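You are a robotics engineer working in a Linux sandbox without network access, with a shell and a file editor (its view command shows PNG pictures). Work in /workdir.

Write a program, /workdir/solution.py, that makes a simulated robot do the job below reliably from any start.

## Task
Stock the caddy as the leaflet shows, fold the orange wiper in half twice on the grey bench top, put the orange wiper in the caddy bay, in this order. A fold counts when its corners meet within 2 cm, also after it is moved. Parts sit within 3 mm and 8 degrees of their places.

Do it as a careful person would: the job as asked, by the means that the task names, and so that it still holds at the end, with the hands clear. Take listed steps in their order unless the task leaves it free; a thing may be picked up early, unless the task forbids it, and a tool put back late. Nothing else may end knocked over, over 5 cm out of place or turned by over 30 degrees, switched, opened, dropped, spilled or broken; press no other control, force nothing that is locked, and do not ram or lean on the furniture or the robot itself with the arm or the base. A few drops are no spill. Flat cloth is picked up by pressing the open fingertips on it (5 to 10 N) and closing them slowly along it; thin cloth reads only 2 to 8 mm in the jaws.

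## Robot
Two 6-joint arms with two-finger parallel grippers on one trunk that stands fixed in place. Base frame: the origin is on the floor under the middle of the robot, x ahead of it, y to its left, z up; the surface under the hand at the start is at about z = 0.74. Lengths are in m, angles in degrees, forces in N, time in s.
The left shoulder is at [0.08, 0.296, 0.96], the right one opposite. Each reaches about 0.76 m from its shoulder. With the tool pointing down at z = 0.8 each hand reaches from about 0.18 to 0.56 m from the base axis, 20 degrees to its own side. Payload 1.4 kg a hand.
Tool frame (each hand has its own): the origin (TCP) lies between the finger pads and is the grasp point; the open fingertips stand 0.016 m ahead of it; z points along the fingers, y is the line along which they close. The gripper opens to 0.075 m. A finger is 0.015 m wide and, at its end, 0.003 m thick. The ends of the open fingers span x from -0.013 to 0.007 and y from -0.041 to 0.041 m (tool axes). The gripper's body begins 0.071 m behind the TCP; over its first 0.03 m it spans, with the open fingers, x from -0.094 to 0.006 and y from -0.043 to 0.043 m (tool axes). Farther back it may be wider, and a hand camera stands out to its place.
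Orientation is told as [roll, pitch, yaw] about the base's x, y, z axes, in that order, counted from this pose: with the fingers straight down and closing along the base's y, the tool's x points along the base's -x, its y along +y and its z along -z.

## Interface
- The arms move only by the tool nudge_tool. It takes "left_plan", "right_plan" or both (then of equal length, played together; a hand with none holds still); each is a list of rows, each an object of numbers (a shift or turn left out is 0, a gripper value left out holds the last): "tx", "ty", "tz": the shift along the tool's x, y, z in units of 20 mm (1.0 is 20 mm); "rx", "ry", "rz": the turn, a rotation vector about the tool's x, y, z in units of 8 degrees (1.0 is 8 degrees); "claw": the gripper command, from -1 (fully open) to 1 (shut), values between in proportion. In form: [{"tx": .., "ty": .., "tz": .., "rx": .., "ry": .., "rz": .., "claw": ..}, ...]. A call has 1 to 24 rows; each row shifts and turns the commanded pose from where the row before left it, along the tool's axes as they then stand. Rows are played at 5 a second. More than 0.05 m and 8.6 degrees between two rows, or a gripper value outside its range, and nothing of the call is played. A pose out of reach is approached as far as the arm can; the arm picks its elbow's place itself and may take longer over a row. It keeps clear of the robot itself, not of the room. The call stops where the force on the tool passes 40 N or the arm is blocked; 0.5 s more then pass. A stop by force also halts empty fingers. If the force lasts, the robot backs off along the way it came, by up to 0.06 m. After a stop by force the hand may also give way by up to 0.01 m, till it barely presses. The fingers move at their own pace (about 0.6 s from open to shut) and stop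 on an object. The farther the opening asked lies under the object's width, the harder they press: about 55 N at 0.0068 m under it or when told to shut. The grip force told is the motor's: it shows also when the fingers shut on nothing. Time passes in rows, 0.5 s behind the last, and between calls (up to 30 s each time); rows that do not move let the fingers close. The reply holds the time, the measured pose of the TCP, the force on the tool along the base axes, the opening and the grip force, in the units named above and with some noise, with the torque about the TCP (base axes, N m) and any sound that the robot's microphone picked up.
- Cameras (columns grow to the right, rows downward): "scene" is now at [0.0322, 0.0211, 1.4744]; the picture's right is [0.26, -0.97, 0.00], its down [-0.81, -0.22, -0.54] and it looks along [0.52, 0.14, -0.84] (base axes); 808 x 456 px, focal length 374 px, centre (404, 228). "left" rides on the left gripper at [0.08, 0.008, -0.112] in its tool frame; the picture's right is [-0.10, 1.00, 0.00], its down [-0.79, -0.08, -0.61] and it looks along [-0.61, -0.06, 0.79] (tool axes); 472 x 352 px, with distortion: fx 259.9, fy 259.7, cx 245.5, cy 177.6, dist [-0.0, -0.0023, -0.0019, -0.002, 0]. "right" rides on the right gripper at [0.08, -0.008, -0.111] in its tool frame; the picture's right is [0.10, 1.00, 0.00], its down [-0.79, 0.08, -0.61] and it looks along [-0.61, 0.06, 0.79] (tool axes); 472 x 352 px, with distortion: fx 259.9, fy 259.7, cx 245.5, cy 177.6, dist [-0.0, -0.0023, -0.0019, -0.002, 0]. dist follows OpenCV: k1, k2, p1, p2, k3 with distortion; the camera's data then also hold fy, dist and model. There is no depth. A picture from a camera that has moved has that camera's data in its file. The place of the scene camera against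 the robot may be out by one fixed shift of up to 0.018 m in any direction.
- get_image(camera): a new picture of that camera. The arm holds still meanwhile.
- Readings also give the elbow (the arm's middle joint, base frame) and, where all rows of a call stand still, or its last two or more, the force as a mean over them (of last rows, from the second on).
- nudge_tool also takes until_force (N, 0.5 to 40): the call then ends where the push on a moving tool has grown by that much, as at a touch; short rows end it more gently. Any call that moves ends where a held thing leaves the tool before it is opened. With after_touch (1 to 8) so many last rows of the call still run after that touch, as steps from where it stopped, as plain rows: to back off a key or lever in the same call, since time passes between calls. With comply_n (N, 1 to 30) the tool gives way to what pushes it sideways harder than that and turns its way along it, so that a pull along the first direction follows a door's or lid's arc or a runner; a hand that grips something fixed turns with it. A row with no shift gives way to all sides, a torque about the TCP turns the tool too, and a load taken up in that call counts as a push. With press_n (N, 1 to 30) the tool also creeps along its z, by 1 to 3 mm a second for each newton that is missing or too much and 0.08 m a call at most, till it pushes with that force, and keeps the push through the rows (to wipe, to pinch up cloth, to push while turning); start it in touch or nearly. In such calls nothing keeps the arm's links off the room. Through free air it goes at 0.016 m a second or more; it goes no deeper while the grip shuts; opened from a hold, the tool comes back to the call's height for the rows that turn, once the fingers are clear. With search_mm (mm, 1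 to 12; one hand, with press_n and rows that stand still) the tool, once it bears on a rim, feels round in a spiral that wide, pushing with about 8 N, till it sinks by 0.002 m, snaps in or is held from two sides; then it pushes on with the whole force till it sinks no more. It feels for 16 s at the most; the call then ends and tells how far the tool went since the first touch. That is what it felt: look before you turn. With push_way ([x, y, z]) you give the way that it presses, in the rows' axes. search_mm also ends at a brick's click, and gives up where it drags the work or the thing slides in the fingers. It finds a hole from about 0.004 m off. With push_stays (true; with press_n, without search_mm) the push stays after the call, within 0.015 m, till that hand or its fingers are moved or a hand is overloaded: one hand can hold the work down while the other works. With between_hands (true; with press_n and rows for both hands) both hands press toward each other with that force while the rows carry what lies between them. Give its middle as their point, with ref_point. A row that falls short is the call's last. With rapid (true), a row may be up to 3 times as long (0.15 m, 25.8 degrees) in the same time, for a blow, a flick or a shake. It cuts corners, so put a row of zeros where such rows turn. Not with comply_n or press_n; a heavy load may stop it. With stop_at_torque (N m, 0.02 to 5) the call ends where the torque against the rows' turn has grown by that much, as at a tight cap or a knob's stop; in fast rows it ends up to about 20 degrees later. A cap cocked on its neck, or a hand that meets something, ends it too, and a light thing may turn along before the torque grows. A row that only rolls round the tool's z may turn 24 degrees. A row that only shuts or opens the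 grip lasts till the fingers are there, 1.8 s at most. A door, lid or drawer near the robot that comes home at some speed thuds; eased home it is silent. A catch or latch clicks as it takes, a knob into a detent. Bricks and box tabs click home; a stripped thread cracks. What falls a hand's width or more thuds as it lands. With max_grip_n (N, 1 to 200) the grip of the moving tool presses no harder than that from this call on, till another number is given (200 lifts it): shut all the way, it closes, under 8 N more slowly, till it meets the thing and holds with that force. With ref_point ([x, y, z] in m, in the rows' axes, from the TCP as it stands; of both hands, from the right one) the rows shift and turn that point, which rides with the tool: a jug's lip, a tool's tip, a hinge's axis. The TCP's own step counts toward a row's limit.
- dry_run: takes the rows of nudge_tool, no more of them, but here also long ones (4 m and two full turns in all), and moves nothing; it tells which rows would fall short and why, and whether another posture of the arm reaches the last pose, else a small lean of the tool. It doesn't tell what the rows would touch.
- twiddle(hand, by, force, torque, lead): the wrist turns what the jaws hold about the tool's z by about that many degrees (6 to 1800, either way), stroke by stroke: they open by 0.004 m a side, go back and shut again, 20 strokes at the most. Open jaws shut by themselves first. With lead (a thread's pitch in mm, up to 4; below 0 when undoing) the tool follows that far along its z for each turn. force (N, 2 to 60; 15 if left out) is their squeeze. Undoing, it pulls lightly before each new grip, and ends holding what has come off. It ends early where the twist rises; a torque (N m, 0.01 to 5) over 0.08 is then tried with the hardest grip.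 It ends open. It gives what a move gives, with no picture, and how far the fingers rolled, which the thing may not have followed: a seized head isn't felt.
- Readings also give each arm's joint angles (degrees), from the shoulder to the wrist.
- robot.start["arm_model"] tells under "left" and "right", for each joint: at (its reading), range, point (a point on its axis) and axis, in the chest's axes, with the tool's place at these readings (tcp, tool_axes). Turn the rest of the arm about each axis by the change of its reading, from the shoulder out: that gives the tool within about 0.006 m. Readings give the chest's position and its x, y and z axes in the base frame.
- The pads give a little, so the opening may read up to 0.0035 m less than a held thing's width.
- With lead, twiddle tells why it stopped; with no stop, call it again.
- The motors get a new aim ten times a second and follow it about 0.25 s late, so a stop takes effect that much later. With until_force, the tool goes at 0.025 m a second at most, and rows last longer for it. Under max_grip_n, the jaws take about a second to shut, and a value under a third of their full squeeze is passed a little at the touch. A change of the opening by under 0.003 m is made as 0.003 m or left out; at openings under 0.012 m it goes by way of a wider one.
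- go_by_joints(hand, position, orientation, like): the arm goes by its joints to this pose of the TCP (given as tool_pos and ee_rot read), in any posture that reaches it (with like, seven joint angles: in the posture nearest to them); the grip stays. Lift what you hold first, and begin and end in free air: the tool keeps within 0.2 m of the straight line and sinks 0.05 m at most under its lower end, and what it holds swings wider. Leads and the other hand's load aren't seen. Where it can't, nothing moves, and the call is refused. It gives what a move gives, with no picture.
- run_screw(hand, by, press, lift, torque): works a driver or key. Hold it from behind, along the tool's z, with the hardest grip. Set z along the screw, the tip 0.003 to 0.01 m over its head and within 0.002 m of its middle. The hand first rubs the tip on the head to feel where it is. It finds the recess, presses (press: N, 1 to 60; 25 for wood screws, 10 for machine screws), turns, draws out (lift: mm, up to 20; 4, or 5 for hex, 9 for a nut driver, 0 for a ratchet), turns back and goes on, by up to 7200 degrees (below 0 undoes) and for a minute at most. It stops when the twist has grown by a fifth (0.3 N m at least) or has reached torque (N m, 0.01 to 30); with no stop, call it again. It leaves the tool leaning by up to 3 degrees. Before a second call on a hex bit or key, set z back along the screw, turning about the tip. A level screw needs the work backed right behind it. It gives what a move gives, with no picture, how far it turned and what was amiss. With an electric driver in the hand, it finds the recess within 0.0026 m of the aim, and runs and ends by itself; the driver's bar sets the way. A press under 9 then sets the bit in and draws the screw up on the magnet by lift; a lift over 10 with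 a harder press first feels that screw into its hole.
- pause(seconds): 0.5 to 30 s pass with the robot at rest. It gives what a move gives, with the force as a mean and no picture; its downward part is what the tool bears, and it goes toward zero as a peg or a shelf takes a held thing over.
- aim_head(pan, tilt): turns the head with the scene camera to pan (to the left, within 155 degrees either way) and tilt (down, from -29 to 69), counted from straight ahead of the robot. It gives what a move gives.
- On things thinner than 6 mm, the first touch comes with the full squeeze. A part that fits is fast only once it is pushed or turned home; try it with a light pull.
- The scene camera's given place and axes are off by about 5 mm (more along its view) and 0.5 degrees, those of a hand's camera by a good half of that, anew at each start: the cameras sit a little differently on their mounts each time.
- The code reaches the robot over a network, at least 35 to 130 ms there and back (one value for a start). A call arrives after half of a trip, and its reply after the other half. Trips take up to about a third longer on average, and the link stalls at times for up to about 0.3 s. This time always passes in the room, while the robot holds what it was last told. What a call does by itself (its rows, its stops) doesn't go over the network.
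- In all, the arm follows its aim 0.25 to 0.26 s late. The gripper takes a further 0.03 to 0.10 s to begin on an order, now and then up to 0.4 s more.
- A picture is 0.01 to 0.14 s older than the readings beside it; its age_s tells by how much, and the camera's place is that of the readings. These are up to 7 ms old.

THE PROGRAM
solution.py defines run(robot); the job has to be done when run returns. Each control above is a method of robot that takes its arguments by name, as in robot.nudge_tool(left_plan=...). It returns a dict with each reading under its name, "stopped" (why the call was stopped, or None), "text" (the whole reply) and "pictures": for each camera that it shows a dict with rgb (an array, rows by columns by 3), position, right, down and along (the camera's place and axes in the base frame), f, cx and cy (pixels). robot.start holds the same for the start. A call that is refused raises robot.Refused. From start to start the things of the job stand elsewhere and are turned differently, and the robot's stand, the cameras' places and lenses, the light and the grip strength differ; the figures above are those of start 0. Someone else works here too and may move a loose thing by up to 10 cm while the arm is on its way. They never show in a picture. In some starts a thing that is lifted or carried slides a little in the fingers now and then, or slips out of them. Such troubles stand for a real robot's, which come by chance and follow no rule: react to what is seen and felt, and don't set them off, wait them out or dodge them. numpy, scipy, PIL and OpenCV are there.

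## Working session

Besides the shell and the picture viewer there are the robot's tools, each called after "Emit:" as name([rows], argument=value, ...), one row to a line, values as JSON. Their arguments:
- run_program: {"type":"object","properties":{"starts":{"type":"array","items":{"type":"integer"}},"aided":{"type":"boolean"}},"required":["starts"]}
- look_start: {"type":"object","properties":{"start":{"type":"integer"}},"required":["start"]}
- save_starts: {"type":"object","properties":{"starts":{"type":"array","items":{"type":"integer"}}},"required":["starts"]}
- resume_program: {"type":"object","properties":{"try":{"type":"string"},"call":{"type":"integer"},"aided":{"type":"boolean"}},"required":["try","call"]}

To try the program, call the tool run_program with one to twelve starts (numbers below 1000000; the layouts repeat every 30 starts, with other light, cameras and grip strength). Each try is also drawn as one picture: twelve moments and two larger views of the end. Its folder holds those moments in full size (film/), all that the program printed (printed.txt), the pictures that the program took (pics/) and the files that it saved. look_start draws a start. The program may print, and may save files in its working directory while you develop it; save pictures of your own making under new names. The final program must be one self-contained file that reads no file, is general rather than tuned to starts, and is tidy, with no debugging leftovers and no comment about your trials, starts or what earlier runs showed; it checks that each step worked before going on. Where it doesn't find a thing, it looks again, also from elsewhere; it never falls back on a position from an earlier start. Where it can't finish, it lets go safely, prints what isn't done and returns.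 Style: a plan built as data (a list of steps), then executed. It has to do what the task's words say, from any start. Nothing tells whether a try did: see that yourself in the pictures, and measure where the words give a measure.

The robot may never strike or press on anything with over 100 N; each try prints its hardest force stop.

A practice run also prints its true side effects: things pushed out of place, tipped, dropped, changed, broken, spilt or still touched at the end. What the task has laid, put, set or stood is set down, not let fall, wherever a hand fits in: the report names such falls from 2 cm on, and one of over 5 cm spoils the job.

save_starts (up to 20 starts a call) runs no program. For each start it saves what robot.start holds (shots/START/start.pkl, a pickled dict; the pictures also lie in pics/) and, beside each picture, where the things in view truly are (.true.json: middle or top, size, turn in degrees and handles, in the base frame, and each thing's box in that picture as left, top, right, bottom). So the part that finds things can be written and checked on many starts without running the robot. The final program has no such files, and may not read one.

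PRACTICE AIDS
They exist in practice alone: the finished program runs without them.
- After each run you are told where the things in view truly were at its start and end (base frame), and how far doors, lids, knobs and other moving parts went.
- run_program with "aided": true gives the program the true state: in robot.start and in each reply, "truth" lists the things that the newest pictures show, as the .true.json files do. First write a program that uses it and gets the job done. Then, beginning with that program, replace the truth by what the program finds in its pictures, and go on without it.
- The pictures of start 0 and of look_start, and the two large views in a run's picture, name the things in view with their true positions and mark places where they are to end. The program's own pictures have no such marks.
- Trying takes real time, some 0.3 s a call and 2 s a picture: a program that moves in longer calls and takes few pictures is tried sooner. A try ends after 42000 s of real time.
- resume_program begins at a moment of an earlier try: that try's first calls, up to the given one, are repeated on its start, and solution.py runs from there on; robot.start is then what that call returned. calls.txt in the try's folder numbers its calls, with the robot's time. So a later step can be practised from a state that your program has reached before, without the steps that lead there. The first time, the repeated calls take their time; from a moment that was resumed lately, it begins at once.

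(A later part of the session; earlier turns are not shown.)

```bash
cd /workdir/dev; cat src/60_wiper.py src/62_handling.py
```

```text
# ---------------------------------------------------------------- seeing the wiper

WIPER_SIDE = 0.292
WIPER_Z = BENCH_Z + 0.002
WIPER_CHART = Chart((0.10, -0.85), (0.90, 0.40), 0.001)


def wiper_cover(view):
    """For each pixel the share that the wiper takes up."""
    red, green, blue = np.moveaxis(view.smooth + 5, -1, 0)
    orange = (red > 2.0 * blue) & (red > 1.45 * green) & (green > 1.27 * blue)
    core = ndimage.binary_opening(orange, np.ones((4, 4)))
    if core.sum() < 250:
        raise Trouble("the wiper is not seen")
    warm = view.rgb[..., 1] - view.rgb[..., 2]
    usual = blurred(warm * core, 4) / np.maximum(blurred(core, 4), 1e-6)
    usual = np.where(ndimage.binary_dilation(core, iterations=12), usual, np.inf)
    return np.where(core, 1, np.clip(warm / np.maximum(usual, 0.5 * np.median(warm[core])), 0, 1)).astype(np.float32)


@dataclass
class Corner:
    """Where two straight stretches of an outline meet: their directions from there, their lengths."""

    point: np.ndarray
    ways: np.ndarray
    lengths: np.ndarray
    blunt: float
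    index: int

    @property
    def angle(self):
        return np.degrees(np.arccos(self.ways[0] @ self.ways[1]))


def line_through(points):
    """The middle and direction of the line that fits points, and their greatest distance from it."""
    offsets = points - points.mean(0)
    way = np.linalg.svd(offsets, full_matrices=False)[2][0]
    return points.mean(0), way * np.sign(way @ offsets[-1]), np.abs(np.cross(offsets, way)[:, 2]).max()


def crossing(a, a_way, b, b_way):
    return a + a_way * np.cross(b - a, b_way)[2] / np.cross(a_way, b_way)[2]


class Outline:
    """The wiper's outline as if it all lay at one height, counter-clockwise from above.

    With near, it is the outline of the piece that shows most around that point.
    """

    def __init__(self, view, near=None, z=WIPER_Z):
        pixels = view.project(WIPER_CHART.points(z))
        self.seen = ~cover(view, grow=3, arms=False)(WIPER_CHART.points(z))
        mask = (view.sample(pixels, blurred(wiper_cover(view), 0.5)) > 0.5) & self.seen
        around = True if near is None else np.linalg.norm(WIPER_CHART.points(near[2]) - near, axis=-1) < 0.07
        self.mask = ndimage.binary_fill_holes(largest_patch(mask, around))
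        if self.mask.sum() < 1000:
            raise Trouble("the wiper is not on the bench")
        border = cv2.findContours(self.mask.astype(np.uint8), cv2.RETR_EXTERNAL, cv2.CHAIN_APPROX_NONE)[0][0]
        places = ndimage.gaussian_filter1d(WIPER_CHART.place(border[:, 0, ::-1]), 1.5, axis=0, mode="wrap")
        run = np.cumsum(np.linalg.norm(places - np.roll(places, 1, 0), axis=1))
        even = np.arange(0, run[-1], 0.001)
        self.points = np.c_[np.stack([np.interp(even, run, each) for each in places.T], 1), np.full(len(even), z)]
        self.sure = WIPER_CHART.read(ndimage.minimum_filter(self.seen, 7), self.points) > 0.5
        self.sure &= ~cover(view)(self.points)
        self.area = self.mask.sum() * WIPER_CHART.cell**2
        self.middle = at_height(WIPER_CHART.place(np.argwhere(self.mask).mean(0)), z)

    def farthest(self, heading):
        return self.points[(self.points @ level(heading)).argmax()]

    def inward_at(self, tip):
        """The heading from a tip of the outline into the cloth."""
        gaps = np.linalg.norm(self.points - tip, axis=1)
        return heading_of(self.points[gaps < gaps.min() + 0.03].mean(0) - tip)

    @cached_property
    def depth(self):
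        return ndimage.distance_transform_edt(self.mask) * WIPER_CHART.cell

    @cached_property
    def corners(self):
        before, after = (unit(np.roll(self.points, shift, 0) - self.points) for shift in (20, -20))
        bend = np.degrees(np.arctan2(np.cross(-before, after)[:, 2], -(before * after).sum(1)))
        corners = []
        for index in np.flatnonzero((bend == ndimage.maximum_filter1d(bend, 41, mode="wrap")) & (bend > 45)):
            sides = [(index + way * np.arange(8, 320)) % len(bend) for way in (1, -1)]
            if not all(self.sure[side[5:22]].all() for side in sides):
                continue
            lengths = [max(n for n in range(20, 313, 4) if n == 20 or line_through(self.points[side[:n]])[2] < 0.004)
                       for side in sides]
            (a, a_way, _), (b, b_way, _) = (line_through(self.points[side[:min(n, 50)]]) for side, n in zip(sides, lengths))
            point = crossing(a, a_way, b, b_way)
            corners.append(Corner(point, np.array([a_way, b_way]), (np.array(lengths) + 8) / 1000,
                                  np.linalg.norm(self.points - point, axis=1).min(), index))
        return corners

    @cached_property
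    def frame(self):
        """The corners of the four straight lines that fit best, counter-clockwise."""
        corners = np.c_[cv2.boxPoints(cv2.minAreaRect(self.points[:, :2].astype(np.float32))), [self.middle[2]] * 4]
        corners = corners[np.argsort(heading_of(corners - self.middle))]
        for reach in (0.04, 0.015, 0.008):
            lines = []
            for start, side in zip(corners, np.roll(corners, -1, 0) - corners):
                share = (self.points - start) @ side / (side @ side)
                near = (np.abs(share - 0.5) < 0.42) & (np.abs(np.cross(self.points - start, unit(side))[:, 2]) < reach)
                lines.append(line_through(self.points[near])[:2] if near.sum() > 20 else (start, unit(side)))
            corners = np.array([crossing(*lines[k - 1], *lines[k]) for k in range(4)])
        return corners

    def misfit(self, length, width):
        """By how much the outline departs from a rectangle of this size."""
        sides = np.roll(self.frame, -1, 0) - self.frame
        lengths = np.linalg.norm(sides, axis=1)
        outside = np.cross(self.points[:, None] - self.frame, unit(sides))[..., 2].max(1)
        skew = abs(unit(sides[0] - sides[2]) @ (sides[1] - sides[3])) / 2
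        dbg('misfit', lengths, round(outside.max(), 4), round(outside.min(), 4), round(skew, 4))  #dbg
        return max(min(np.abs(lengths - np.roll([length, width] * 2, k)).max() for k in (0, 1)),
                   outside.max(), -outside.min() / 2, skew / 2)


PLY_CHART = Chart((-0.03, -0.03), (0.09, 0.07), 0.00075)
PLY_STEP, PLY_BIAS, PLY_BEND, PLY_RIM, PLY_SIG, PLY_MED, PLY_PRIOR, PLY_ALONG = 0.01, 0.6, 0.15, 0.08, 1.1, 9, 0.12, 3.0


def best_runs(gains):
    """For each cell the most that can be gained on a fairly straight way from there to the last column."""
    runs = gains.copy()
    for column in reversed(range(gains.shape[1] - 1)):
        ahead = runs[:, column + 1]
        runs[:, column] += np.maximum(ahead, ndimage.maximum_filter1d(ahead, 3) - PLY_BEND)
    return runs


def ply_corners(view, corner, ways):
    """The top ply's corner near a corner of the folded wiper, and the tip of the outline that lies farthest from it.

    ways are the directions of the two edges from that corner. The top ply's edges run
    along the outline, or within it as sharp steps from shade to light.
    """
    offsets = PLY_CHART.points(0)[..., :2]
    places = corner + offsets @ ways
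    pixels, hidden = view.project(places), cover(view, grow=3, arms=False)(places)
    cloth = largest_patch(ndimage.binary_fill_holes(view.sample(pixels, blurred(wiper_cover(view), 0.5)) > 0.5) & ~hidden)
    if cloth.sum() < 1500:
        raise Trouble("the wiper's corner is not seen")
    depth, shade = ndimage.distance_transform_edt(cloth | hidden), np.log(view.sample(pixels)[..., 0] + 20)
    scores = -PLY_PRIOR * np.cumsum(cloth, 1)
    for turned in (np.asarray, np.transpose):
        slope = ndimage.gaussian_filter(turned(shade), (PLY_SIG, PLY_ALONG), order=(1, 0))
        sharp = np.clip((slope - ndimage.median_filter(slope, (int(PLY_MED), 1))) / PLY_STEP, 0, 1) - PLY_BIAS
        gains = np.select([turned(hidden), turned(depth) > 3.5, turned(depth) > 0], [0, sharp, PLY_RIM - 0.02 * (turned(depth) - 1)], -1)
        scores = scores + turned(best_runs(gains))
    top = places[cloth][scores[cloth].argmax()]
    tips = [places[cloth][(offsets[cloth] @ shares).argmin()] for shares in ([1, 0.45], [0.45, 1])]
    return top, max(tips, key=lambda tip: np.linalg.norm(tip - top))


# ---------------------------------------------------------------- handling the wiper

PLEAT_OPENING = 0.040
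SHUT = 0.0
MOST_ROLL = 0.54
# Openings of the jaws: empty, the least with a good hold, the most with one ply, the most with any cloth.
EMPTY, THINNEST, ONE_PLY, THICKEST = 0.0002, 0.0008, 0.0031, 0.018


@dataclass
class Pinch:
    """A grip on flat cloth: the place between the open fingertips and the way from the first to the second.

    Fingertips that stand on the cloth draw its top ply into a pleat; on the bench astride a corner they
    gather all plies. The hand moves by drift while its fingers close. facing, if given,
    tells which way round the hand has to stand. The second fingertip stands higher than the first by rise.
    """

    place: np.ndarray
    way: np.ndarray
    opening: float = PLEAT_OPENING
    drift: np.ndarray = field(default_factory=lambda: np.zeros(3))
    facing: np.ndarray = None
    cost: float = 0.0
    rise: float = 0.0
    weight: float = 7.0

    def at(self, opening):
        return self.place + self.drift * max(1 - opening / self.opening, 0)

    def moved(self, motion):
        turn = motion[:3, :3]
        return replace(self, place=carry(motion, self.place), way=turn @ self.way, drift=turn @ self.drift,
                       facing=None if self.facing is None else turn @ self.facing)


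@dataclass
class Hold:
    """A pinch and the hand's heading and lean for it."""

    pinch: Pinch
    heading: float
    lean: float
    cost: float = 0.0

    @property
    def axes(self):
        return tool_axes(self.heading, self.lean)

    def pose(self, opening=FULL_OPENING):
        roll = np.cross(self.pinch.way, UP) * self.pinch.rise / np.clip(opening + 0.003, max(self.pinch.rise / MOST_ROLL, 0.016), max(self.pinch.opening, self.pinch.rise / MOST_ROLL))
        return at_tip(self.pinch.at(opening), Rotation.from_rotvec(roll).as_matrix() @ self.axes)

    def moved(self, motion):
        return replace(self, pinch=self.pinch.moved(motion), heading=self.heading + heading_of(motion[:3, 0]))


def tips(rig, hands=SIDE):
    return {hand: tip_of(rig.arms[hand].pose) for hand in hands}


def holds_for(room, hand, pinch):
    """The ways in which a hand can take a pinch, each with the arm's balls there."""
    holds = [Hold(replace(pinch, facing=level(heading)), heading, lean, pinch.cost + (lean / 25) ** 2)
             for heading in wrapped(heading_of(pinch.way) + np.array([-90, 90])) for lean in range(-20, 56, 5)
             if pinch.facing is None or pinch.facing @ level(heading) > -1e-6]
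    poses = np.array([[hold.pose(), hold.pose(0), shifted(hold.pose(), 0.04 * UP)] for hold in holds])
    points, axes = poses[..., :3, 3], poses[..., :3, :3]
    fits = room.arms[hand].reaches(points, axes, 0.012, 5).all(1)
    twists = wrapped(heading_of(axes[..., 1]) - 90 - heading_of(points - arm_root(hand)))
    balls = [arm_balls(hand, points[:, k], axes[:, k], pinch.opening * (k != 1)) for k in range(poses.shape[1])]
    costs = crowding(np.min([room.clearance(each) for each in balls], 0), 0.015) + ((twists / 70) ** 4).max(1)
    return [(replace(holds[k], cost=holds[k].cost + costs[k]), [(middles[k], radii) for middles, radii in balls])
            for k in np.flatnonzero(fits & (costs < 100))]


def best_holds(room, pinches, idle=None):
    """The cheapest holds, out of several pinches for each hand, that keep the arms apart; and their cost.

    idle holds the balls of an arm that stays where it is.
    """
    options = [[option for pinch in some for option in holds_for(room, hand, pinch)] for hand, some in pinches.items()]
    choices = [(sum(hold.cost for hold, _ in each), *zip(*each)) for each in product(*options)]
    best, least = None, 200
    for cost, holds, balls in sorted(choices, key=lambda choice: choice[0]):
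        if cost < least:
            cost += crowding(min(map(balls_apart, balls[0], repeat(idle) if idle else balls[1])) - 0.012, 0.025)
        if cost < least:
            best, least = dict(zip(pinches, holds)), cost
    return best, least


def choose_holds(room, pinches, idle=None):
    holds, cost = best_holds(room, pinches, idle)
    if holds is None:
        raise Trouble("the hands cannot take the wiper where it lies")
    dbg('chosen', round(cost, 1), [(round(h.heading), h.lean, h.pinch.place[:2]) for h in holds.values()])  #dbg
    return holds


def hover_over(rig, room, holds, height, opening=None):
    travel(rig, room, {hand: shifted(hold.pose(), height * UP) for hand, hold in holds.items()},
           jaws={hand: opening or hold.pinch.opening for hand, hold in holds.items()})


def touch_down(rig, poses, weights):
    """Bring fingertips straight down until they press with their weights; returns how far off they are."""
    rig.settle({hand: shifted(pose, 0.009 * UP) for hand, pose in poses.items()}, within=0.002, step=0.02)
    rig.press({hand: [shifted(pose, z * UP) for z in (0.006, 0.003, 0.001, 0, 0)] for hand, pose in poses.items()},
              {hand: [-share * weights[hand] * UP for share in (0, 0, 0, 0.5, 1)] for hand in poses})
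    misses = {hand: tips(rig)[hand] - tip_of(pose) for hand, pose in poses.items()}
    dbg('touch', {hand: (np.round(1e3 * misses[hand], 1), rig.arms[hand].force) for hand in poses})  #dbg
    return {hand: np.clip(miss, (-0.01, -0.01, -0.004), (0.01, 0.01, 0.03)) for hand, miss in misses.items()}


def lift_off(rig, weights, height=0.025, opening=None):
    """Take the weights off the fingertips before they rise, so that they do not skid."""
    rises, shares = (0, 0, 0.003, 0.01, height), (0.6, 0.2, 0, 0, 0)
    rig.press({hand: [shifted(rig.arms[hand].pose, rise * UP) for rise in rises] for hand in weights},
              {hand: [-share * weight * UP for share in shares] for hand, weight in weights.items()},
              None if opening is None else dict.fromkeys(weights, [opening] * len(rises)))


def pinch_up(rig, holds):
    """Press the fingertips on the cloth, close them along it and lift; returns the holds that caught it, as they came about."""
    weights = {hand: hold.pinch.weight for hand, hold in holds.items()}
    misses = touch_down(rig, {hand: hold.pose() for hand, hold in holds.items()}, weights)
    for until, push in ((0.014, 3.3), (SHUT, 1.6)):
        for _ in range(3):
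            count = int(max(max(rig.arms[hand].opening for hand in holds) - until, 0) / 0.0036) + 1
            openings = {hand: line(rig.arms[hand].opening, until, count) for hand in holds}
            ways = {hand: [shifted(hold.pose(each), misses[hand]) if hold.pinch.drift.any() else hold.pose() for each in openings[hand]]
                    for hand, hold in holds.items()}
            forces = {hand: [push * unit(hold.pinch.drift) - weights[hand] * UP] * count for hand, hold in holds.items()}
            if not rig.press(ways, forces, openings):
                break
    lift_off(rig, weights, opening=SHUT)
    [rig.look(hand) for hand in holds]; W('closed')  #dbg
    dbg('closed', [rig.arms[hand].opening for hand in holds])  #dbg
    return {hand: hold.moved(pose_of(at_height(misses[hand], 0))) for hand, hold in holds.items()
            if THINNEST <= rig.arms[hand].opening < THICKEST}


def close_on(rig, holds):
    caught = pinch_up(rig, holds)
    if len(caught) < len(holds):
        raise Trouble("the fingers did not catch the wiper")
    return caught


def lead_wiper(rig, room, tracks, ends, shares=None, step=0.025, **options):
    """Lead fingertips along equally long lists of points while the hands turn toward end axes."""
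    wishes = {}
    for hand, track in tracks.items():
        start = rig.arms[hand].pose
        end = at_tip(track[-1], ends[hand])
        shares = line(0, 1, len(track)) if shares is None else shares
        wishes[hand] = [at_tip(point, turning(hand, start, end, share)) for point, share in zip(track, shares)]
    follow(rig, room, wishes, step=step, **options)
    if any(rig.arms[hand].opening < EMPTY for hand in tracks):
        raise Trouble("the wiper slipped out of the fingers")


def line(start, end, count):
    return np.linspace(start, end, count + 1)[1:]


def carry_wiper(rig, room, tops, axes, **options):
    """Lift the held cloth and bring the fingertips to their tops, turning it on the way."""
    starts = tips(rig, tops)
    first, last = (np.mean(list(each.values()), 0) for each in (starts, tops))
    shares = line(0, 1, 10)
    late, early = np.clip(1.6 * shares - 0.6, 0, 1), np.minimum(2 * shares, 1)
    across, up = (late, early) if last[2] > first[2] + 0.05 else (shares, shares**3)
    middles = first + (last - first) * np.c_[across, across, up]
    tracks = {}
    for hand in tops:
        out, goal = starts[hand] - first, tops[hand] - last
        turns = heading_of(out) + wrapped(heading_of(goal) - heading_of(out)) * across
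        spans = line(np.linalg.norm(out[:2]), np.linalg.norm(goal[:2]), len(shares))
        tracks[hand] = middles + level(turns) * spans[:, None] + shares[:, None] * goal[2] * UP
    lead_wiper(rig, room, tracks, axes, across, step=0.03, rest=3, **options)


def span_of(rig):
    return np.linalg.norm(np.subtract(*tips(rig).values()))


def park(rig, room, hands=SIDE):
    travel(rig, room, {hand: park_pose(hand) for hand in hands})


def let_go(rig, room, hands=SIDE):
    """Bring held cloth down well within the bench's edge, open the hands and take them out of the way."""
    holding = {hand: tip for hand, tip in tips(rig, hands).items() if rig.arms[hand].opening < THICKEST and tip[2] > WIPER_Z + 0.035}
    with suppress(Trouble):
        if holding:
            inward = max(room.front + 0.15 - min(tip[0] for tip in holding.values()), 0) * level(0)
            tracks = {hand: [tip + inward / 2, *line(tip + inward, at_height(tip + inward, WIPER_Z + 0.02), 4)] for hand, tip in holding.items()}
            lead_wiper(rig, room, tracks, {hand: rig.arms[hand].pose[:3, :3] for hand in holding})
    rig.shift(dict.fromkeys(hands, 0.003 * UP), jaws=dict.fromkeys(hands, PLEAT_OPENING), rest=2)
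    park(rig, room, hands)
```

```bash
cd /workdir/dev; cat src/64_spreading.py; cat dbg.py; cat build.py
```

```text
# ---------------------------------------------------------------- spreading the wiper out

SIDE_GAP = 0.04
TIP_DEPTH = 0.019
DIAGONAL = WIPER_SIDE * np.sqrt(2)
# Ways of fingertips that lay cloth out, from hanging free to lying: the distance to go and the height, in lengths of the cloth.
LONG_WAY = [(1.22, 1.1), (1.02, 0.93), (0.79, 0.78), (0.53, 0.53), (0.27, 0.27)]


def working_corner(room):
    """Where the near left corner of the wiper is to lie: beside the caddy, in reach of both hands."""
    return np.array([max(room.front + 0.015, 0.275), min(room.caddy[1, 3] - CADDY_HALF[1] - SIDE_GAP, 0), WIPER_Z])


def pleats_near(room, outline, tip, inset=0.011):
    """For some directions the pleat nearest to a tip that has both fingertips on the cloth."""
    places = Chart(tip - 0.1, tip + 0.1, 0.002).points(WIPER_Z).reshape(-1, 3)
    places[:, 0] = np.maximum(places[:, 0], max(room.front + 0.012, 0.262))
    pinches = []
    for way in level(outline.inward_at(tip) + np.arange(-75, 90, 30)):
        draw = way * PLEAT_OPENING / 2
        inside = np.minimum(*(WIPER_CHART.read(outline.depth, places + side * draw) for side in (-1, 1)))
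        costs = np.linalg.norm(places - tip, axis=1) + 5 * np.maximum(inset - inside, 0)
        pinches.append(Pinch(places[costs.argmin()], way, drift=draw, cost=costs.min() / 0.01))
    return pinches


def gathers_near(room, outline, tip):
    """For some directions the pinch that stands astride a tip and pushes its edges together."""
    offsets = outline.points[np.linalg.norm(outline.points - tip, axis=1) < 0.03] - tip
    pinches = []
    for turn, facing in product((0, -15, 15, -30, 30), (1, -1)):
        ahead, across = level(outline.inward_at(tip) + turn + np.array([0, 90]))
        depth = TIP_DEPTH - 0.004 * facing
        sides = offsets[offsets @ ahead < depth + 0.002] @ across
        place = at_height(tip + (depth - 0.008) * ahead + across * (sides.min() + sides.max()) / 2, BENCH_Z)
        pinches.append(Pinch(place, across, max(np.ptp(sides), 0.02) + 0.016, 0.008 * ahead, facing * ahead,
                             (turn / 12) ** 2, weight=4.5))
    return pinches


def take_tips(rig, room, outline, wanted, pinches_near):
    """Pinch tips of the outline where a look from close by shows them; tells the heading of the cloth from each hand's own."""
    idle = next((arm.balls for hand, arm in rig.arms.items() if hand not in wanted), None)
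    pinches = {hand: pinches_near(room, outline, tip) for hand, tip in wanted.items()}
    holds = choose_holds(room, pinches, idle)
    hover_over(rig, room, holds, 0.06)
    for hand, tip in wanted.items():
        closer = Outline(rig.look(hand), holds[hand].pinch.place)
        near = np.linalg.norm(closer.points - tip, axis=1) < 0.035
        if not near.any():
            raise Trouble("the wiper is not where it was")
        nearest = np.flatnonzero(near)[(closer.points[near] @ level(outline.inward_at(tip))).argmin()]
        dbg('closer', hand, tip[:2], np.round(1e3 * (closer.points[nearest] - tip)[:2]), closer.sure[nearest])  #dbg
        if closer.sure[nearest] and pinches_near is gathers_near:
            pinches[hand] = gathers_near(room, closer, closer.points[nearest])
        elif closer.sure[nearest]:
            pinches[hand] = [pinch.moved(pose_of(closer.points[nearest] - tip)) for pinch in pinches[hand]]
        pinches[hand] = [replace(pinch, facing=level(holds[hand].heading)) for pinch in pinches[hand]
                         if pinch.facing is None or pinch.facing @ level(holds[hand].heading) > 0]
    holds = choose_holds(room, pinches, idle)
    hover_over(rig, room, holds, 0.03)
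    close_on(rig, holds)
    return {hand: outline.inward_at(tip) - holds[hand].heading for hand, tip in wanted.items()}


def take_one_ply(rig, room, hand, heading, choices):
    """Pinch the tip that points toward a heading; again and in other ways while that takes no ply or several."""
    for left, pinches_near in reversed(list(enumerate(reversed(choices)))):
        outline = Outline(rig.look("scene"))
        try:
            twists = take_tips(rig, room, outline, {hand: outline.farthest(heading)}, pinches_near)
            if rig.arms[hand].opening < ONE_PLY or not left:
                return twists
        except Trouble:
            if not left:
                raise
        let_go(rig, room, [hand])


def track_to(end, heading, length, way):
    return np.array([at_height(end - length * back * level(heading), WIPER_Z + length * up) for back, up in way] + [end])


def stretch(rig):
    """Draw the hands apart until the cloth between them is taut."""
    gain = 1
    while gain > 0.011 and span_of(rig) < DIAGONAL - 0.03:
        before = span_of(rig)
        rig.shift({"right": 0.022 * level(-90)}, step=0.012)
        gain = span_of(rig) - before
        dbg('stretch', round(before, 3), round(gain, 3), [arm.force[1] for arm in rig.arms.values()], [arm.opening for arm in rig.arms.values()])  #dbg


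def lay_out(rig, room, twists, end, heading, length):
    """Lift held cloth of a length until it hangs free and draw it out toward a heading, with the hands turned to let it trail.

    The left hand, or else the right one, comes down at the end; two hands keep the cloth taut between them.
    """
    track, both = track_to(end, heading, length, LONG_WAY), len(twists) == 2
    track[0, 2] = max(track[0, 2], WIPER_Z + 0.31)
    aside, axes = {"left": 0 * UP, "right": both * span_of(rig) * level(-90)}, {}
    for hand, twist in twists.items():
        radials = heading_of(track + aside[hand] - arm_root(hand))
        trail, most = heading + 180 + 45 * both * SIDE[hand] * np.cos(np.radians(heading)), 100 - np.ptp(radials) / 2
        axes[hand] = tool_axes(radials.mean() + np.clip(wrapped(trail - twist - radials.mean()), -most, most), 0)
    carry_wiper(rig, room, {hand: track[0] + aside[hand] for hand in twists}, axes)
    if both:
        stretch(rig)
        aside["right"] = (span_of(rig) - 0.004) * level(-90)
    rig.look('scene'); W('hanging')  #dbg
    lead_wiper(rig, room, {hand: track[1:] + aside[hand] for hand in twists}, axes)


def unfold(rig, room, heading):
    """Open the cloth corner by corner: what trails behind when it is drawn out is one of its own corners."""
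    start, length = working_corner(room) + 0.015 * UP, DIAGONAL - TIP_DEPTH
    for count in range(5):
        twists = take_one_ply(rig, room, "right", heading, (gathers_near, pleats_near))
        lay_out(rig, room, twists, start + [0.12, -0.07 - length, 0], -90, length - 0.02)
        offsets = Outline(rig.look("scene")).points - tips(rig)["right"]
        trailing = offsets[np.linalg.norm(offsets, axis=1).argmax()]
        heading = heading_of(trailing)
        dbg('# drawn', np.linalg.norm(trailing)); W('drawn')  #dbg
        if np.linalg.norm(trailing) > length - 0.055 - 0.015 * count:
            break
        let_go(rig, room)
    else:
        raise Trouble("the wiper does not fall open")
    twists |= take_one_ply(rig, room, "left", heading, (gathers_near, pleats_near))
    lay_out(rig, room, twists, start + [0.02, -0.03, 0], 180, DIAGONAL / 2)
    let_go(rig, room, ["right"])
    rig.look('scene'); dbg('# triangle'); W('triangle')  #dbg
    twists |= take_one_ply(rig, room, "right", 0, [partial(pleats_near, inset=inset) for inset in (0.02, 0.04, 0.011)])
    lay_out(rig, room, twists, working_corner(room) + [0.29, -0.02, 0.02], 0, 0.255)
    let_go(rig, room)
    room.trailed = 180


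def tip_cost(room, corner):
    """How little a tip of the outline promises to be one of the cloth's own corners."""
    return corner.blunt / 0.01 + abs(corner.angle - 90) / 20 + 0.03 / corner.lengths.min() + 5 * (corner.point[0] < room.front)


def fetch_back(rig, room, outline):
    """Take cloth that lies on the caddy, or where its tips cannot be had, to the free part of the bench."""
    places = outline.middle + np.r_[np.zeros((1, 3)), 0.04 * level(np.arange(0, 360, 60))] + 0.006 * UP
    pleats = [Pinch(place, level(heading), cost=1e3 * np.sum((place - outline.middle) ** 2))
              for place in places[WIPER_CHART.read(outline.depth, places) > 0.015] for heading in range(0, 180, 30)]
    holds = choose_holds(room, {"right": pleats}, rig.arms["left"].balls)
    hover_over(rig, room, holds, 0.05)
    close_on(rig, holds)
    lay_out(rig, room, {"right": 90 - holds["right"].heading}, working_corner(room) + [0.12, -0.3, 0.015], -90, 0.22)
    let_go(rig, room)


def spread_wiper(rig, room, outline):
    """One go at getting the cloth flat, by the means that its outline and the goes so far suggest."""
    room.trailed = None
    clean, goes = near_hem(outline, 0.03), room.goes
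    near = clean or Hem({hand: outline.farthest(180 - 50 * side) for hand, side in SIDE.items()})
    is_open = outline.area > 0.62 * WIPER_SIDE**2 and near.length > 0.19 and (len(goes) < 5 or "unfold" in goes[-5:])
    holds = is_open and hem_holds(room, near, partial(edge_gathers, inset=0 if clean else 0.008))
    if outline.middle[1] > room.caddy[1, 3] - CADDY_HALF[1] or not holds and goes[-4:] == ["unfold"] * 4:
        goes.append("fetch")
        fetch_back(rig, room, outline)
    elif holds and clean and goes[-2:] != ["draw back"] * 2:
        goes.append("draw back")
        draw_back(rig, room, near, holds)
    elif holds:
        goes.append("turn over")
        turn_over(rig, room, near, holds)
    else:
        best = min(outline.corners, key=lambda corner: tip_cost(room, corner), default=None)
        goes.append("unfold")
        unfold(rig, room, heading_of(best.point - outline.middle) if goes[:-1] and best else -125)
# ---- dev only
import pickle as _pk, time as _time, os as _os
np.set_printoptions(precision=4, suppress=True, linewidth=200)
class _D: n=0; t0=_time.time(); truth={}; calls=0; time=0; on=True; last=None; tag=''
def dbg(*a):
    if _D.on: print(f'[{_time.time()-_D.t0:.0f}s c{_D.calls} t{_D.time}]',*a,file=open('log.txt','a'))
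    else: print(*a)
def dbg_move(rig,hand,reply,options):
    arm=rig.arms[hand]
    print(f'c{_D.calls} t{reply["time"]}',hand,'at',arm.point,'off',np.round((arm.read[:3,3]-pose_at(hand,arm.aim)[:3,3])*1e3,1),np.round(arm.angles-arm.aim,2),'F',arm.force,'open',arm.opening,options,reply['stopped'],
          [l for l in reply['text'].split('\n') if not l.startswith(('left_','right_','time:','chest','head pan')) and 'joints allow' not in l],file=open('moves.txt','a'))
def dbg_view(rig,camera,view):
    view.n=_D.n; d=dict(vars(view)); d['rgb']=np.clip(np.round(view.rgb),0,255).astype(np.uint8)
    view.n=_D.n
    _pk.dump(dict(view=d,cam=camera,truth=_D.truth,calls=_D.calls),open(f'v{_D.n:03d}_{camera}.pkl','wb')); _D.n+=1
def dbg_save(name,**k):
    if _D.on: _pk.dump(k,open(f's{_D.n:03d}_{name}.pkl','wb'))
def dbg_img(name,im):
    if _D.on: cv2.imwrite(f'i{_D.n:03d}_{name}.png',np.clip(im,0,255).astype(np.uint8)[...,::-1])
class Rec:
    def __init__(s,r):
        s._r=r; s.start=r.start; s.Refused=r.Refused; s._t(r.start)
    def _t(s,rep):
        _D.last=rep; _D.time=rep.get('time',_D.time)
        _D.truth={**_D.truth,**{t['name']:t for t in rep.get('truth') or []}}
    def __getattr__(s,n):
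        def f(**k):
            rep=getattr(s._r,n)(**k); _D.calls+=1; s._t(rep); return rep
        return f
def load_view(f):
    d=_pk.load(open(f,'rb')); v=View.__new__(View); v.arms_in_view=[]; vars(v).update(d['view']); v.rgb=v.rgb.astype(np.float32); v.truth=d['truth']; v.cam=d['cam']; v.calls=d['calls']; v.n=f[-14:]
    if int(f.split('/')[-2].split('_')[0])<=136 and v.tool is not None: v.pose=shifted(v.pose,-0.001*UP); v.tool=shifted(v.tool,-0.001*UP)
    return v
def start_sig(robot):
    p=robot.start['pictures']; return tuple(np.round(np.r_[p['scene']['position'],robot.start['head pan, tilt']],3).tolist())
def dev_setup(robot,park=True):
    rig=Rig(robot); sig=start_sig(robot) if 'left' in robot.start.get('pictures',{}) else None
    if park:
        rig.swing({h:park_pose(h) for h in SIDE}); rig.take(robot.aim_head(pan=0,tilt=57))
    if sig in _CAL or (sig is None and _USE):
        c=_CAL[sig or _USE]
        for h,a in rig.arms.items(): a.errors,a.camera_error=map(np.array,c['arms'][h])
        rig.scene_error=np.array(c['scene']); caddy=np.array(c['caddy'])
    else:
        view=rig.look('scene'); seen=find_caddy(view)
        caddy=calibrate(rig,find_room(view,rig.arms))
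        rig.scene_error=fit_scene_camera(view,caddy,seen)
    dbg_save('cal',sig=sig,caddy=caddy,arms={h:(a.errors,a.camera_error) for h,a in rig.arms.items()},scene=rig.scene_error)
    _D.caddy=caddy
    return rig,caddy
def mine(points): return np.array(points)
def W(tag=''):
    if 'orange wiper' not in _D.truth: return
    w=_D.truth['orange wiper']; c=mine(w['own_corners']); tag=='_' or dbg('wiper',tag,np.round(c,3).tolist(),w['lies_open'],w['top_z'],'sides',np.round(np.linalg.norm(c-np.roll(c,1,0),axis=1),3)); return c
def dev_room(caddy,arms=None):
    cx,cy=caddy[:2,3]
    lx,ly=_D.truth['leaflet']['centre'][:2] if 'leaflet' in _D.truth else (cx+0.35,cy-0.08)
    return Room(arms or {h:Arm(h) for h in SIDE},caddy,cx-0.19,cy+0.385,pose_of([lx,ly,BENCH_Z])@turn_about_z(_D.truth['leaflet']['yaw']+90 if 'leaflet' in _D.truth else 0)@small_motion([-0.097,0,0,0,np.radians(LEAFLET_LEAN),0]),{**{k:Part(k,at_height(carry(caddy,k.socket),BAY_Z)) for k in KINDS},**{k.name:Part(k,at_height(_D.truth[k.name]['centre'],BENCH_Z)) for k in KINDS if k.name in _D.truth}})
def FE(tag):
    c=W(tag)
    if c is None: return
    d=lambda i,j:np.linalg.norm(c[i]-c[j]); dbg(tag,'fold1 err',np.round(min([d(0,1),d(2,3)],[d(0,3),d(1,2)],key=max),4),'all',round(max(d(i,j) for i in range(4) for j in range(i)),4))
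def survey(rig,tag):
    o=Outline(rig.look('scene')); dbg('#',tag,round(o.area,4)); dbg('tips',[(np.round(c.point[:2],3).tolist(),round(c.angle),c.lengths.tolist(),round(float(c.blunt),3)) for c in o.corners]); FE('# '+tag); return o
def SE(tag):
    c=W(tag)
    if c is None: return
    pairs=min([(0,1),(3,2)],[(0,3),(1,2)],key=lambda ps:max(np.linalg.norm(c[i]-c[j]) for i,j in ps))
    u=unit(at_height(c[list(pairs[0])].mean(0)-c[list(pairs[1])].mean(0),0)); u*=np.sign(u[0]); w=np.cross(u,UP)
    dbg('strip errors (along, out)',[(np.round(c[i,:2],3).tolist(),np.round(1e3*np.array([(c[i]-c[j])@u,(c[i]-c[j])@w,c[i,2]-c[j,2]])).tolist()) for i,j in pairs])

def true_of(room,kind):
    t=_D.truth.get(kind.name); c=_D.truth.get('care caddy')
    if not t or not c: return None
    M=getattr(_D,'M',None)
    if M is None: M=_D.M=_D.caddy@np.linalg.inv(caddy_pose(*c['centre'][:2],c['yaw']+90))
    return carry(M,t['centre']),t['tilt']
def dbg_part(tag,view,room,part,*a):
    t=true_of(room,part.kind)
    dbg(tag,getattr(view,'n',''),part.kind.name,np.round(a,2),*(() if t is None else ('err',np.round(1e3*(part.middle-t[0]),1),'tilt',round(part.tilt,1),t[1])))

def dbg_sink(tag,rig,room,seat):
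    a=rig.arms['left']; p=room.held.moved(a.pose); t=true_of(room,seat.kind); fw=unit(np.cross(UP,a.pose[:3,1]))*-1; R=np.array([fw,np.cross(UP,fw),UP])
    dbg(tag,seat.kind.name[:6],'est',np.round(1e3*R@(p.foot-seat.foot),1),*(() if t is None else ('true',np.round(1e3*R@(t[0]-seat.kind.seat(_D.caddy).middle),1),'tilt',t[1])),'F',np.round(R@a.force,1),'lean',round(np.degrees(np.arccos(-a.pose[2,2]))))
def order_corners(c):
    """ids of the true corners: L1 L2 R2 R1, from the flat cloth"""
    near=np.argsort(c[:,0])[:2]; far=np.argsort(c[:,0])[2:]; nl,nr=sorted(near,key=lambda k:-c[k,1]); fl,fr=sorted(far,key=lambda k:-c[k,1]); _D.ids=[fl,nl,nr,fr]
def fmt(p): return '('+','.join(f'{1e3*x:.0f}' for x in p)+')'
def ST(tag):
    c=W('_')
    if c is None or not hasattr(_D,'ids'): return
    c=c[_D.ids]
    if np.linalg.norm(c[0]-c[3])>0.2: dbg('ST',tag,'L',fmt(c[1]-c[0]),'R',fmt(c[2]-c[3]))
    else: dbg('ST',tag,*[fmt(p) for p in c[1:]-c[0]],'all',round(1e3*pdist(c).max()))
def dbg_plies(hem,z,tops,shifts,worst,room):
    c=W('_'); n=_D.n-len(tops)
    if c is None or not hasattr(_D,'ids'): dbg('PLIES',n,round(1e3*worst),{h:fmt(s[:2]) for h,s in shifts.items()}); return
    c=c[_D.ids]; T={'left':c[1],'right':c[2]} if len(tops)==2 else {'left':c[3]}; L={'left':c[0],'right':c[3]}
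    dbg('PLIES',n,'worst',round(1e3*worst),*[f'{h[0]}: shift {fmt(shifts[h][:2])} toperr {fmt((tops[h]-T[h])[:2])} lowerr {fmt((room.lowest[h]-L[h])[:2])}' for h in tops]); ST('look')
    dbg_save('plies',hem={h:at_height(p,z) for h,p in hem.corners.items()},lower=L,top=T,all=c,z=z,views={h:n+k for k,h in enumerate(tops)})
#!/usr/bin/env python3
"""build.py [exp.py|dev|final] [start to use when resuming] : solution.py from src/ (+ dbg + experiment); also lib.py for offline use"""
import sys,glob,os,re,pickle
import numpy as np
os.chdir(os.path.dirname(os.path.abspath(__file__)))
src=''.join(open(f).read() for f in sorted(glob.glob('src/*.py')))
cal=pickle.load(open('calcache.pkl','rb')) if os.path.exists('calcache.pkl') else {}
L=lambda a:np.round(a,6).tolist()
for f in sorted(glob.glob('../runs/*/s*_cal.pkl')):
    c=pickle.load(open(f,'rb'))
    if int(f.split('/')[2].split('_')[0])<=136:
        for a,b in c['arms'].values():
            if len(a)==12: a[8]-=0.001
    if c.get('sig') and len(c['arms']['left'][0])==12: cal[c['sig']]=dict(start=int(f.split('/')[2].split('start')[1]),caddy=L(c['caddy']),scene=L(c['scene']),arms={h:(L(a),L(b)) for h,(a,b) in c['arms'].items()})
pickle.dump(cal,open('calcache.pkl','wb'))
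use=[s for s,c in cal.items() if len(sys.argv)>2 and c['start']==int(sys.argv[2])]
d=open('dbg.py').read()+f'\n_CAL={cal!r}\n_USE={use[0] if use else None}\n'
open('lib.py','w').write(src+'\n'+d+'\n_D.on=False\n')
if len(sys.argv)>1:
    if sys.argv[1]=='final':
        out=''.join(l for l in src.splitlines(True) if not l.rstrip().endswith('#dbg')).rstrip()+'\n'
    else:
        out=src+'\n'+d+'\n'+(open(sys.argv[1]).read() if sys.argv[1]!='dev' else '')+'\n_run=run\ndef run(robot):\n    try: _run(Rec(robot))\n    except Exception:\n        import traceback; dbg(traceback.format_exc()[-900:])\n'
    compile(out,'solution.py','exec'); open('../solution.py','w').write(out)
```

```bash
cd /workdir/dev; cat src/40_room.py src/20_view.py; grep -n "def parts_loop" -A32 ../runs/143_start5/solution.py
```

```text
# ---------------------------------------------------------------- keeping clear

# Balls along an arm: shares of shoulder, elbow and the two wrist points, and the radius.
ARM_BALLS = np.array([(0, 1 - s, s, 0, 0.045) for s in np.linspace(0, 1.06, 6)] + [(0, 0, 0.3, 0.7, 0.042)])
WRIST_MOTOR = 0.055, 0.03
TRUNK = (-0.3, -0.44, 0.825), (0.166, 0.44, 0.94)
# The leaflet's frame stands in the middle of its lower edge and leans back with it.
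LEAFLET_LEAN, LEAFLET_BOX = 35.0, ((0, -0.215, -0.02), (0.3, 0.215, 0.33))
TWEAKS = np.array(list(product(range(-70, 71, 10), range(-70, 71, 10), (-30, 0, 30))), float)


def other(hand):
    return "left" if hand == "right" else "right"


def box_distance(points, low, high):
    outside = np.maximum(np.subtract(low, points), points - high)
    return np.linalg.norm(np.maximum(outside, 0), axis=-1) + np.minimum(outside.max(-1), 0)


def arm_balls(hand, points, axes, opening):
    """Middles and radii of balls that fill hand and arm at these tool points and axes."""
    balls = hand_balls(hand, opening)
    joints = arm_points(hand, solve_arm(hand, points, axes)[0])
    root, _, first, second = np.moveaxis(joints, -2, 0)
    motor = second + WRIST_MOTOR[0] * unit(np.cross(second - first, np.cross(UP, root - arm_root(hand))))
    middles = [points[..., None, :] + balls[:, :3] @ np.swapaxes(axes, -1, -2), ARM_BALLS[:, :4] @ joints, motor[..., None, :]]
    return np.concatenate(middles, -2), np.r_[balls[:, 3], ARM_BALLS[:, 4], WRIST_MOTOR[1]]


def balls_at(hand, pose, opening=0.04):
    return arm_balls(hand, pose[:3, 3], pose[:3, :3], opening)


def balls_apart(balls, others):
    """The least gap between an arm in many postures and the other one, with the berth that the robot keeps."""
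    (middles, radii), (other_middles, other_radii) = balls, others
    berth = np.select([radii > 0.04, radii > 0.025], [0.02, 0.008])
    gaps = (cdist(middles.reshape(-1, 3), other_middles) - other_radii - berth).min(1)
    return (gaps.reshape(middles.shape[:-1]) - radii - berth).min(-1)


@dataclass
class Room:
    """The arms, and what stands on and around the bench."""

    arms: dict
    caddy: np.ndarray
    front: float
    wall: float
    leaflet: np.ndarray
    parts: dict = field(default_factory=dict)
    held: Part = None
    last_hold: np.ndarray = field(default_factory=lambda: at_height(arm_root(PART_HAND) + 0.15 * level(0), BENCH_Z))
    just_surveyed: bool = True
    goes: list = field(default_factory=list)
    trailed: float = None
    lowest: dict = field(default_factory=dict)

    def shift_caddy(self, caddy):
        self.caddy = caddy
        self.parts |= {kind: replace(part, foot=kind.seat(caddy).foot) for kind, part in self.parts.items() if part.seated}

    def floor(self, points):
        """The height of what lies under points: the bench, the bay's floor or the rest of the caddy."""
        local = carry(np.linalg.inv(self.caddy), points)[..., :2]
        in_bay, on_caddy = (np.abs(local - BAY_MIDDLE[:2]) < BAY_HALF).all(-1), (np.abs(local) < CADDY_HALF).all(-1)
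        return np.select([in_bay, on_caddy], [BAY_Z, DECK_Z], BENCH_Z)

    def distance(self, points, but=None):
        """How far points are from everything other than the bench top."""
        local = carry(np.linalg.inv(self.caddy), points)
        outer = box_distance(local, np.r_[-CADDY_HALF, 0], np.r_[CADDY_HALF, RIM_Z])
        bay = box_distance(local - BAY_MIDDLE, (-BAY_HALF, -BAY_HALF, 0), (BAY_HALF, BAY_HALF, 2))
        gaps = [np.maximum(outer, -bay), self.wall - points[..., 1], box_distance(points, *TRUNK),
                box_distance(carry(np.linalg.inv(self.leaflet), points), *LEAFLET_BOX)]
        return np.min(gaps + [part.distance(points) for kind, part in self.parts.items() if kind != but], 0)

    def clearance(self, balls, but=None):
        """The least gap that balls leave; the fingers' small ones may come down to the bench."""
        middles, radii = balls
        above = np.where(radii > 0.0075, middles[..., 2] - BENCH_Z, np.inf)
        return (np.minimum(self.distance(middles, but), above) - radii).min(-1)


def crowding(gaps, wanted):
    """A cost that is nothing at the wanted gap and steep toward no gap."""
    return 30 * (np.maximum(wanted - gaps, 0) / wanted) ** 2 + 300 * (gaps < 0.15 * wanted)


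def plan_track(room, hand, wishes, others, opening, free_end, berth, stiffness):
    """Poses that keep the wished fingertip places, turned as little as reach and clearance need.

    The first wish is where the hand is; others lists the other arm's balls at each wish.
    stiffness tells how much a turn about each of the base's axes counts.
    """
    arm, balls = room.arms[hand], [balls_at(hand, wish, opening) for wish in wishes[1:]]
    if (all(arm.reaches(wish[:3, 3], wish[:3, :3], 0.012 + 0.016 * free_end) for wish in wishes[1:])
            and min(map(room.clearance, balls)) > 0.02 + berth and min(map(balls_apart, balls, others[1:])) > 0.035 + 2 * berth):
        return wishes[1:]
    turns = Rotation.from_rotvec(TWEAKS, degrees=True).as_matrix()
    changes = cdist(TWEAKS, TWEAKS, "sqeuclidean") / 20**2
    sizes = TWEAKS**2 @ stiffness / 35**2
    total, layers = np.where(sizes > 0, np.inf, 0), []
    for wish, beside in zip(wishes[1:], others[1:]):
        axes = turns @ wish[:3, :3]
        points = tip_of(wish) - tip_in(axes)
        fits, spare = arm.reaches(points, axes), arm.leeway(points, axes)[0]
        costs = sizes + 2000 + 5000 * np.maximum(0.012 - spare, 0)
        if fits.any():
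            balls = arm_balls(hand, points[fits], axes[fits], opening)
            costs[fits] = (sizes[fits] + crowding(room.clearance(balls), 0.02 + berth)
                           + crowding(balls_apart(balls, beside) - 0.01, 0.025 + 2 * berth))
        through = total[:, None] + changes
        layers.append((through.argmin(0), points, axes))
        total = through.min(0) + costs
    choice, track = (total + 300 * np.maximum(0.028 - spare, 0)).argmin() if free_end else sizes.argmin(), []
    dbg('track', hand, len(wishes), round(total[choice], 1))  #dbg
    for before, points, axes in reversed(layers):
        track.insert(0, pose_of(points[choice], axes[choice]))
        choice = before[choice]
    return track


def plan_tracks(rig, room, wishes, jaws, *how):
    """Tracks for one hand or both through equally many wished poses."""
    count = len(next(iter(wishes.values())))
    tracks = {hand: [arm.pose] + list(wishes.get(hand, [arm.pose] * count)) for hand, arm in rig.arms.items()}
    for hand in wishes:
        beside = [balls_at(other(hand), pose) for pose in tracks[other(hand)]]
        widest = max(rig.arms[hand].opening, jaws.get(hand, 0))
        tracks[hand][1:] = plan_track(room, hand, tracks[hand], beside, widest, *how)
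    balls = {hand: [balls_at(hand, pose, rig.arms[hand].opening) for pose in track] for hand, track in tracks.items()}
    for gaps in [list(map(balls_apart, *balls.values()))] + [list(map(room.clearance, balls[hand])) for hand in wishes]:
        if min(gaps) < min(gaps[0] - 0.003, 0.0):
            dbg('gaps', np.round(gaps, 3))  #dbg
            raise Trouble("there is no free way for the arms")
    return {hand: tracks[hand][1:] for hand in wishes}


def follow(rig, room, wishes, free_end=True, stiffness=(1, 1, 1), **options):
    """Take hands through wished poses; where the robot refuses a posture, go on with a wider berth."""
    for berth in (0.0, 0.015, 0.03):
        tracks = plan_tracks(rig, room, wishes, options.get("jaws", {}), free_end, berth, stiffness)
        stopped = rig.move(tracks, **options)
        if stopped != "out of reach":
            break
        done = np.argmin(sum(cdist([tip_of(pose) for pose in way], [tip_of(rig.arms[hand].pose)])
                             for hand, way in wishes.items()))
        wishes = {hand: way[done:] for hand, way in wishes.items()}
    if stopped or max(gap(rig.arms[hand].pose, track[-1])[0] for hand, track in tracks.items()) > 0.045:
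        raise Trouble(f"a move was cut short ({stopped or 'out of reach'})")


def heading_for(hand, pose):
    """The tool's heading if it were stood upright, counted from the way that its arm points."""
    x, z = pose[:3, 0], pose[:3, 2]
    radial = heading_of(pose[:3, 3] - arm_root(hand))
    return radial + wrapped(heading_of(-x - x[2] / (1 - z[2]) * (z - UP)) - radial)


def turning(hand, start, end, share):
    """Axes part of the way between two poses, going round by the side that the wrist allows."""
    first, last = heading_for(hand, start), heading_for(hand, end)
    untwisted = blend(start @ turn_about_z(first), end @ turn_about_z(last), share)
    return (untwisted @ turn_about_z(-first - share * (last - first)))[:3, :3]


def tip_in(axes):
    """The point between the fingertips' rear edges, at the height of their lowest point, from the TCP."""
    return axes @ (FINGER_END + [0.007, 0, 0]) - UP * 0.015 * np.maximum(axes[..., 2:, 0], 0)


def tip_of(pose):
    return pose[:3, 3] + tip_in(pose[:3, :3])


def at_tip(tip, axes):
    return pose_of(tip - tip_in(axes), axes)


def arch(hand, start, end, height, count=8):
    """Wished poses that rise to a height, cross over and come down."""
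    first, last = tip_of(start), tip_of(end)
    tops = [at_height(tip, max(tip[2], height)) for tip in (first, last)]
    shares = np.linspace(0, 1, count - 1)
    return [at_tip(tops[0] + share * (tops[1] - tops[0]), turning(hand, start, end, share)) for share in shares] + [end]


def travel(rig, room, goals, height=BENCH_Z + 0.13, **options):
    """Take hands to poses: over an arch of a height, or directly where they are close by."""
    gaps = np.array([gap(rig.arms[hand].pose, goal) for hand, goal in goals.items()])
    close_by = (gaps < (0.06, 50)).all()
    ways = {hand: arch(hand, rig.arms[hand].pose, goal, 0 if close_by else height, 3 if close_by else 8) for hand, goal in goals.items()}
    follow(rig, room, ways, free_end=False, **options)


# ---------------------------------------------------------------- pictures


class View:
    """A picture without lens distortion, and the pose of its camera."""

    def __init__(self, picture):
        self.focal = np.array([picture["f"], picture.get("fy", picture["f"])])
        self.centre = np.array([picture["cx"], picture["cy"]])
        self.rgb = picture["rgb"].astype(np.float32)
        if "dist" in picture:
            matrix = np.r_[np.c_[np.diag(self.focal), self.centre], [UP]]
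            maps = cv2.initUndistortRectifyMap(matrix, np.asarray(picture["dist"], float), None, matrix,
                                               self.rgb.shape[1::-1], cv2.CV_32FC1)
            self.rgb = cv2.remap(self.rgb, *maps, cv2.INTER_LINEAR, borderMode=cv2.BORDER_REPLICATE)
        axes = np.stack([picture["right"], picture["down"], picture["along"]], 1)
        self.given = self.pose = pose_of(picture["position"], Rotation.from_matrix(axes).as_matrix())
        self.read = self.slack = self.tool = self.opening = None
        self.arms_in_view = []

    @property
    def eye(self):
        return self.pose[:3, 3]

    @cached_property
    def smooth(self):
        return blurred(self.rgb, 0.7)

    def project(self, points, pose=None):
        pose = self.pose if pose is None else pose
        local = (np.asarray(points) - pose[:3, 3]) @ pose[:3, :3]
        return local[..., :2] / np.maximum(local[..., 2:], 1e-3) * self.focal + self.centre

    def rays(self, pixels):
        flat = (np.asarray(pixels, float) - self.centre) / self.focal
        return unit(np.concatenate([flat, np.ones_like(flat[..., :1])], -1) @ self.pose[:3, :3].T)

    def on_plane(self, pixels, z):
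        rays = self.rays(pixels)
        return self.eye + rays * (z - self.eye[2]) / np.minimum(rays[..., 2:], -1e-3)

    def inside(self, pixels, border=2):
        return ((pixels >= border) & (pixels < np.array(self.rgb.shape[1::-1]) - 1 - border)).all(-1)

    def sample(self, pixels, image=None):
        image = self.rgb if image is None else image
        places = pixels.reshape(-1, pixels.shape[-2], 2).astype(np.float32)
        values = cv2.remap(image, places, None, cv2.INTER_LINEAR, borderMode=cv2.BORDER_REPLICATE)
        return values.reshape(pixels.shape[:-1] + image.shape[2:])


class Chart:
    """A level grid of cells; rows run along the base's x, columns along its y."""

    def __init__(self, low, high, cell):
        self.low, self.cell = np.array(low[:2], float), cell
        self.shape = tuple(np.ceil((np.array(high[:2]) - self.low) / cell).astype(int) + 1)

    def points(self, z):
        places = self.place(np.moveaxis(np.indices(self.shape), 0, -1))
        return np.concatenate([places, np.full(self.shape + (1,), z)], -1)

    def place(self, cells):
        return self.low + np.asarray(cells) * self.cell

    def cells(self, points):
        return (np.asarray(points)[..., :2] - self.low) / self.cell

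    def read(self, values, points, outside=0.0):
        cells = np.moveaxis(self.cells(points), -1, 0)
        return ndimage.map_coordinates(values.astype(float), cells, order=1, cval=outside)


def blurred(image, sigma):
    return cv2.GaussianBlur(image.astype(np.float32), (0, 0), sigma)


def tint(rgb):
    """Colour without brightness."""
    logs = np.log(np.asarray(rgb, np.float32) + 20)
    return logs - logs.mean(-1, keepdims=True)


def largest_patch(mask, within=True):
    """The patch of a mask that has most cells within another."""
    labels = ndimage.label(mask)[0]
    counts = np.bincount(labels[mask & within], minlength=1)
    return mask & (labels == counts.argmax())


def peaks(scores, places):
    """Where each row of scores is highest, between the evenly spaced places; how high; if inside."""
    best = np.clip(scores.argmax(1), 1, len(places) - 2)
    before, top, after = (scores[np.arange(len(best)), best + k] for k in (-1, 0, 1))
    share = np.clip((before - after) / np.minimum(2 * (before - 2 * top + after), -1e-6), -1, 1)
    return places[best] + share * (places[1] - places[0]), top, (top >= before) & (top >= after)


def image_normals(view, points, tangents, pose=None):
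    """Pixels of points on a curve and the curve's unit normals in the picture."""
    pixels = view.project(points, pose)
    along = view.project(points + 1e-4 * tangents, pose) - pixels
    return pixels, unit(np.stack([along[..., 1], -along[..., 0]], -1))


2798:def parts_loop(rig,room,until,kinds=KINDS,fresh=True):
2799-    if fresh: survey_room(rig,room)
2800-    dbg('SURVEY',[k.name for k in KINDS if k not in room.parts or not room.parts[k].sure])
2801-    for k in kinds:
2802-        for attempt in range(4):
2803-            if is_seated(k,room) or _D.time>until: break
2804-            try:
2805-                stock(k,rig,room); dbg('STOCKED',k.name,is_seated(k,room))
2806-            except Trouble as e:
2807-                dbg('TROUBLE',k.name,e)
2808-                try: regain_parts(rig,room)
2809-                except Trouble as e: dbg('TROUBLE again',e)
2810-        if room.held: break
2811-    dbg('PARTS',sum(is_seated(k,room) for k in KINDS))
2812-def layout_of(robot):
2813-    return _CAL.get(start_sig(robot),{}).get('start')
2814-def run(robot):
2815-    global CORNER_OPENING
2816-    n=layout_of(robot); rig,caddy=dev_setup(robot); parts,until=((5,6,15,3),820)
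2817-    CORNER_OPENING=0.032 if n in (25,22,0,1,5,6) else 0.04
2818-    if n in parts or n is None:
2819-        room=find_room(rig.look('scene'),rig.arms); room.caddy=caddy; parts_loop(rig,room,until)
2820-        park(rig,room); rig.shift({'left':0*UP},max_grip_n=200)
2821-    else: room=dev_room(caddy,rig.arms)
2822-    cloth_loop(rig,room,0,until)
2823-
2824-_run=run
2825-def run(robot):
2826-    try: _run(Rec(robot))
2827-    except Exception:
2828-        import traceback; dbg(traceback.format_exc()[-900:])
```

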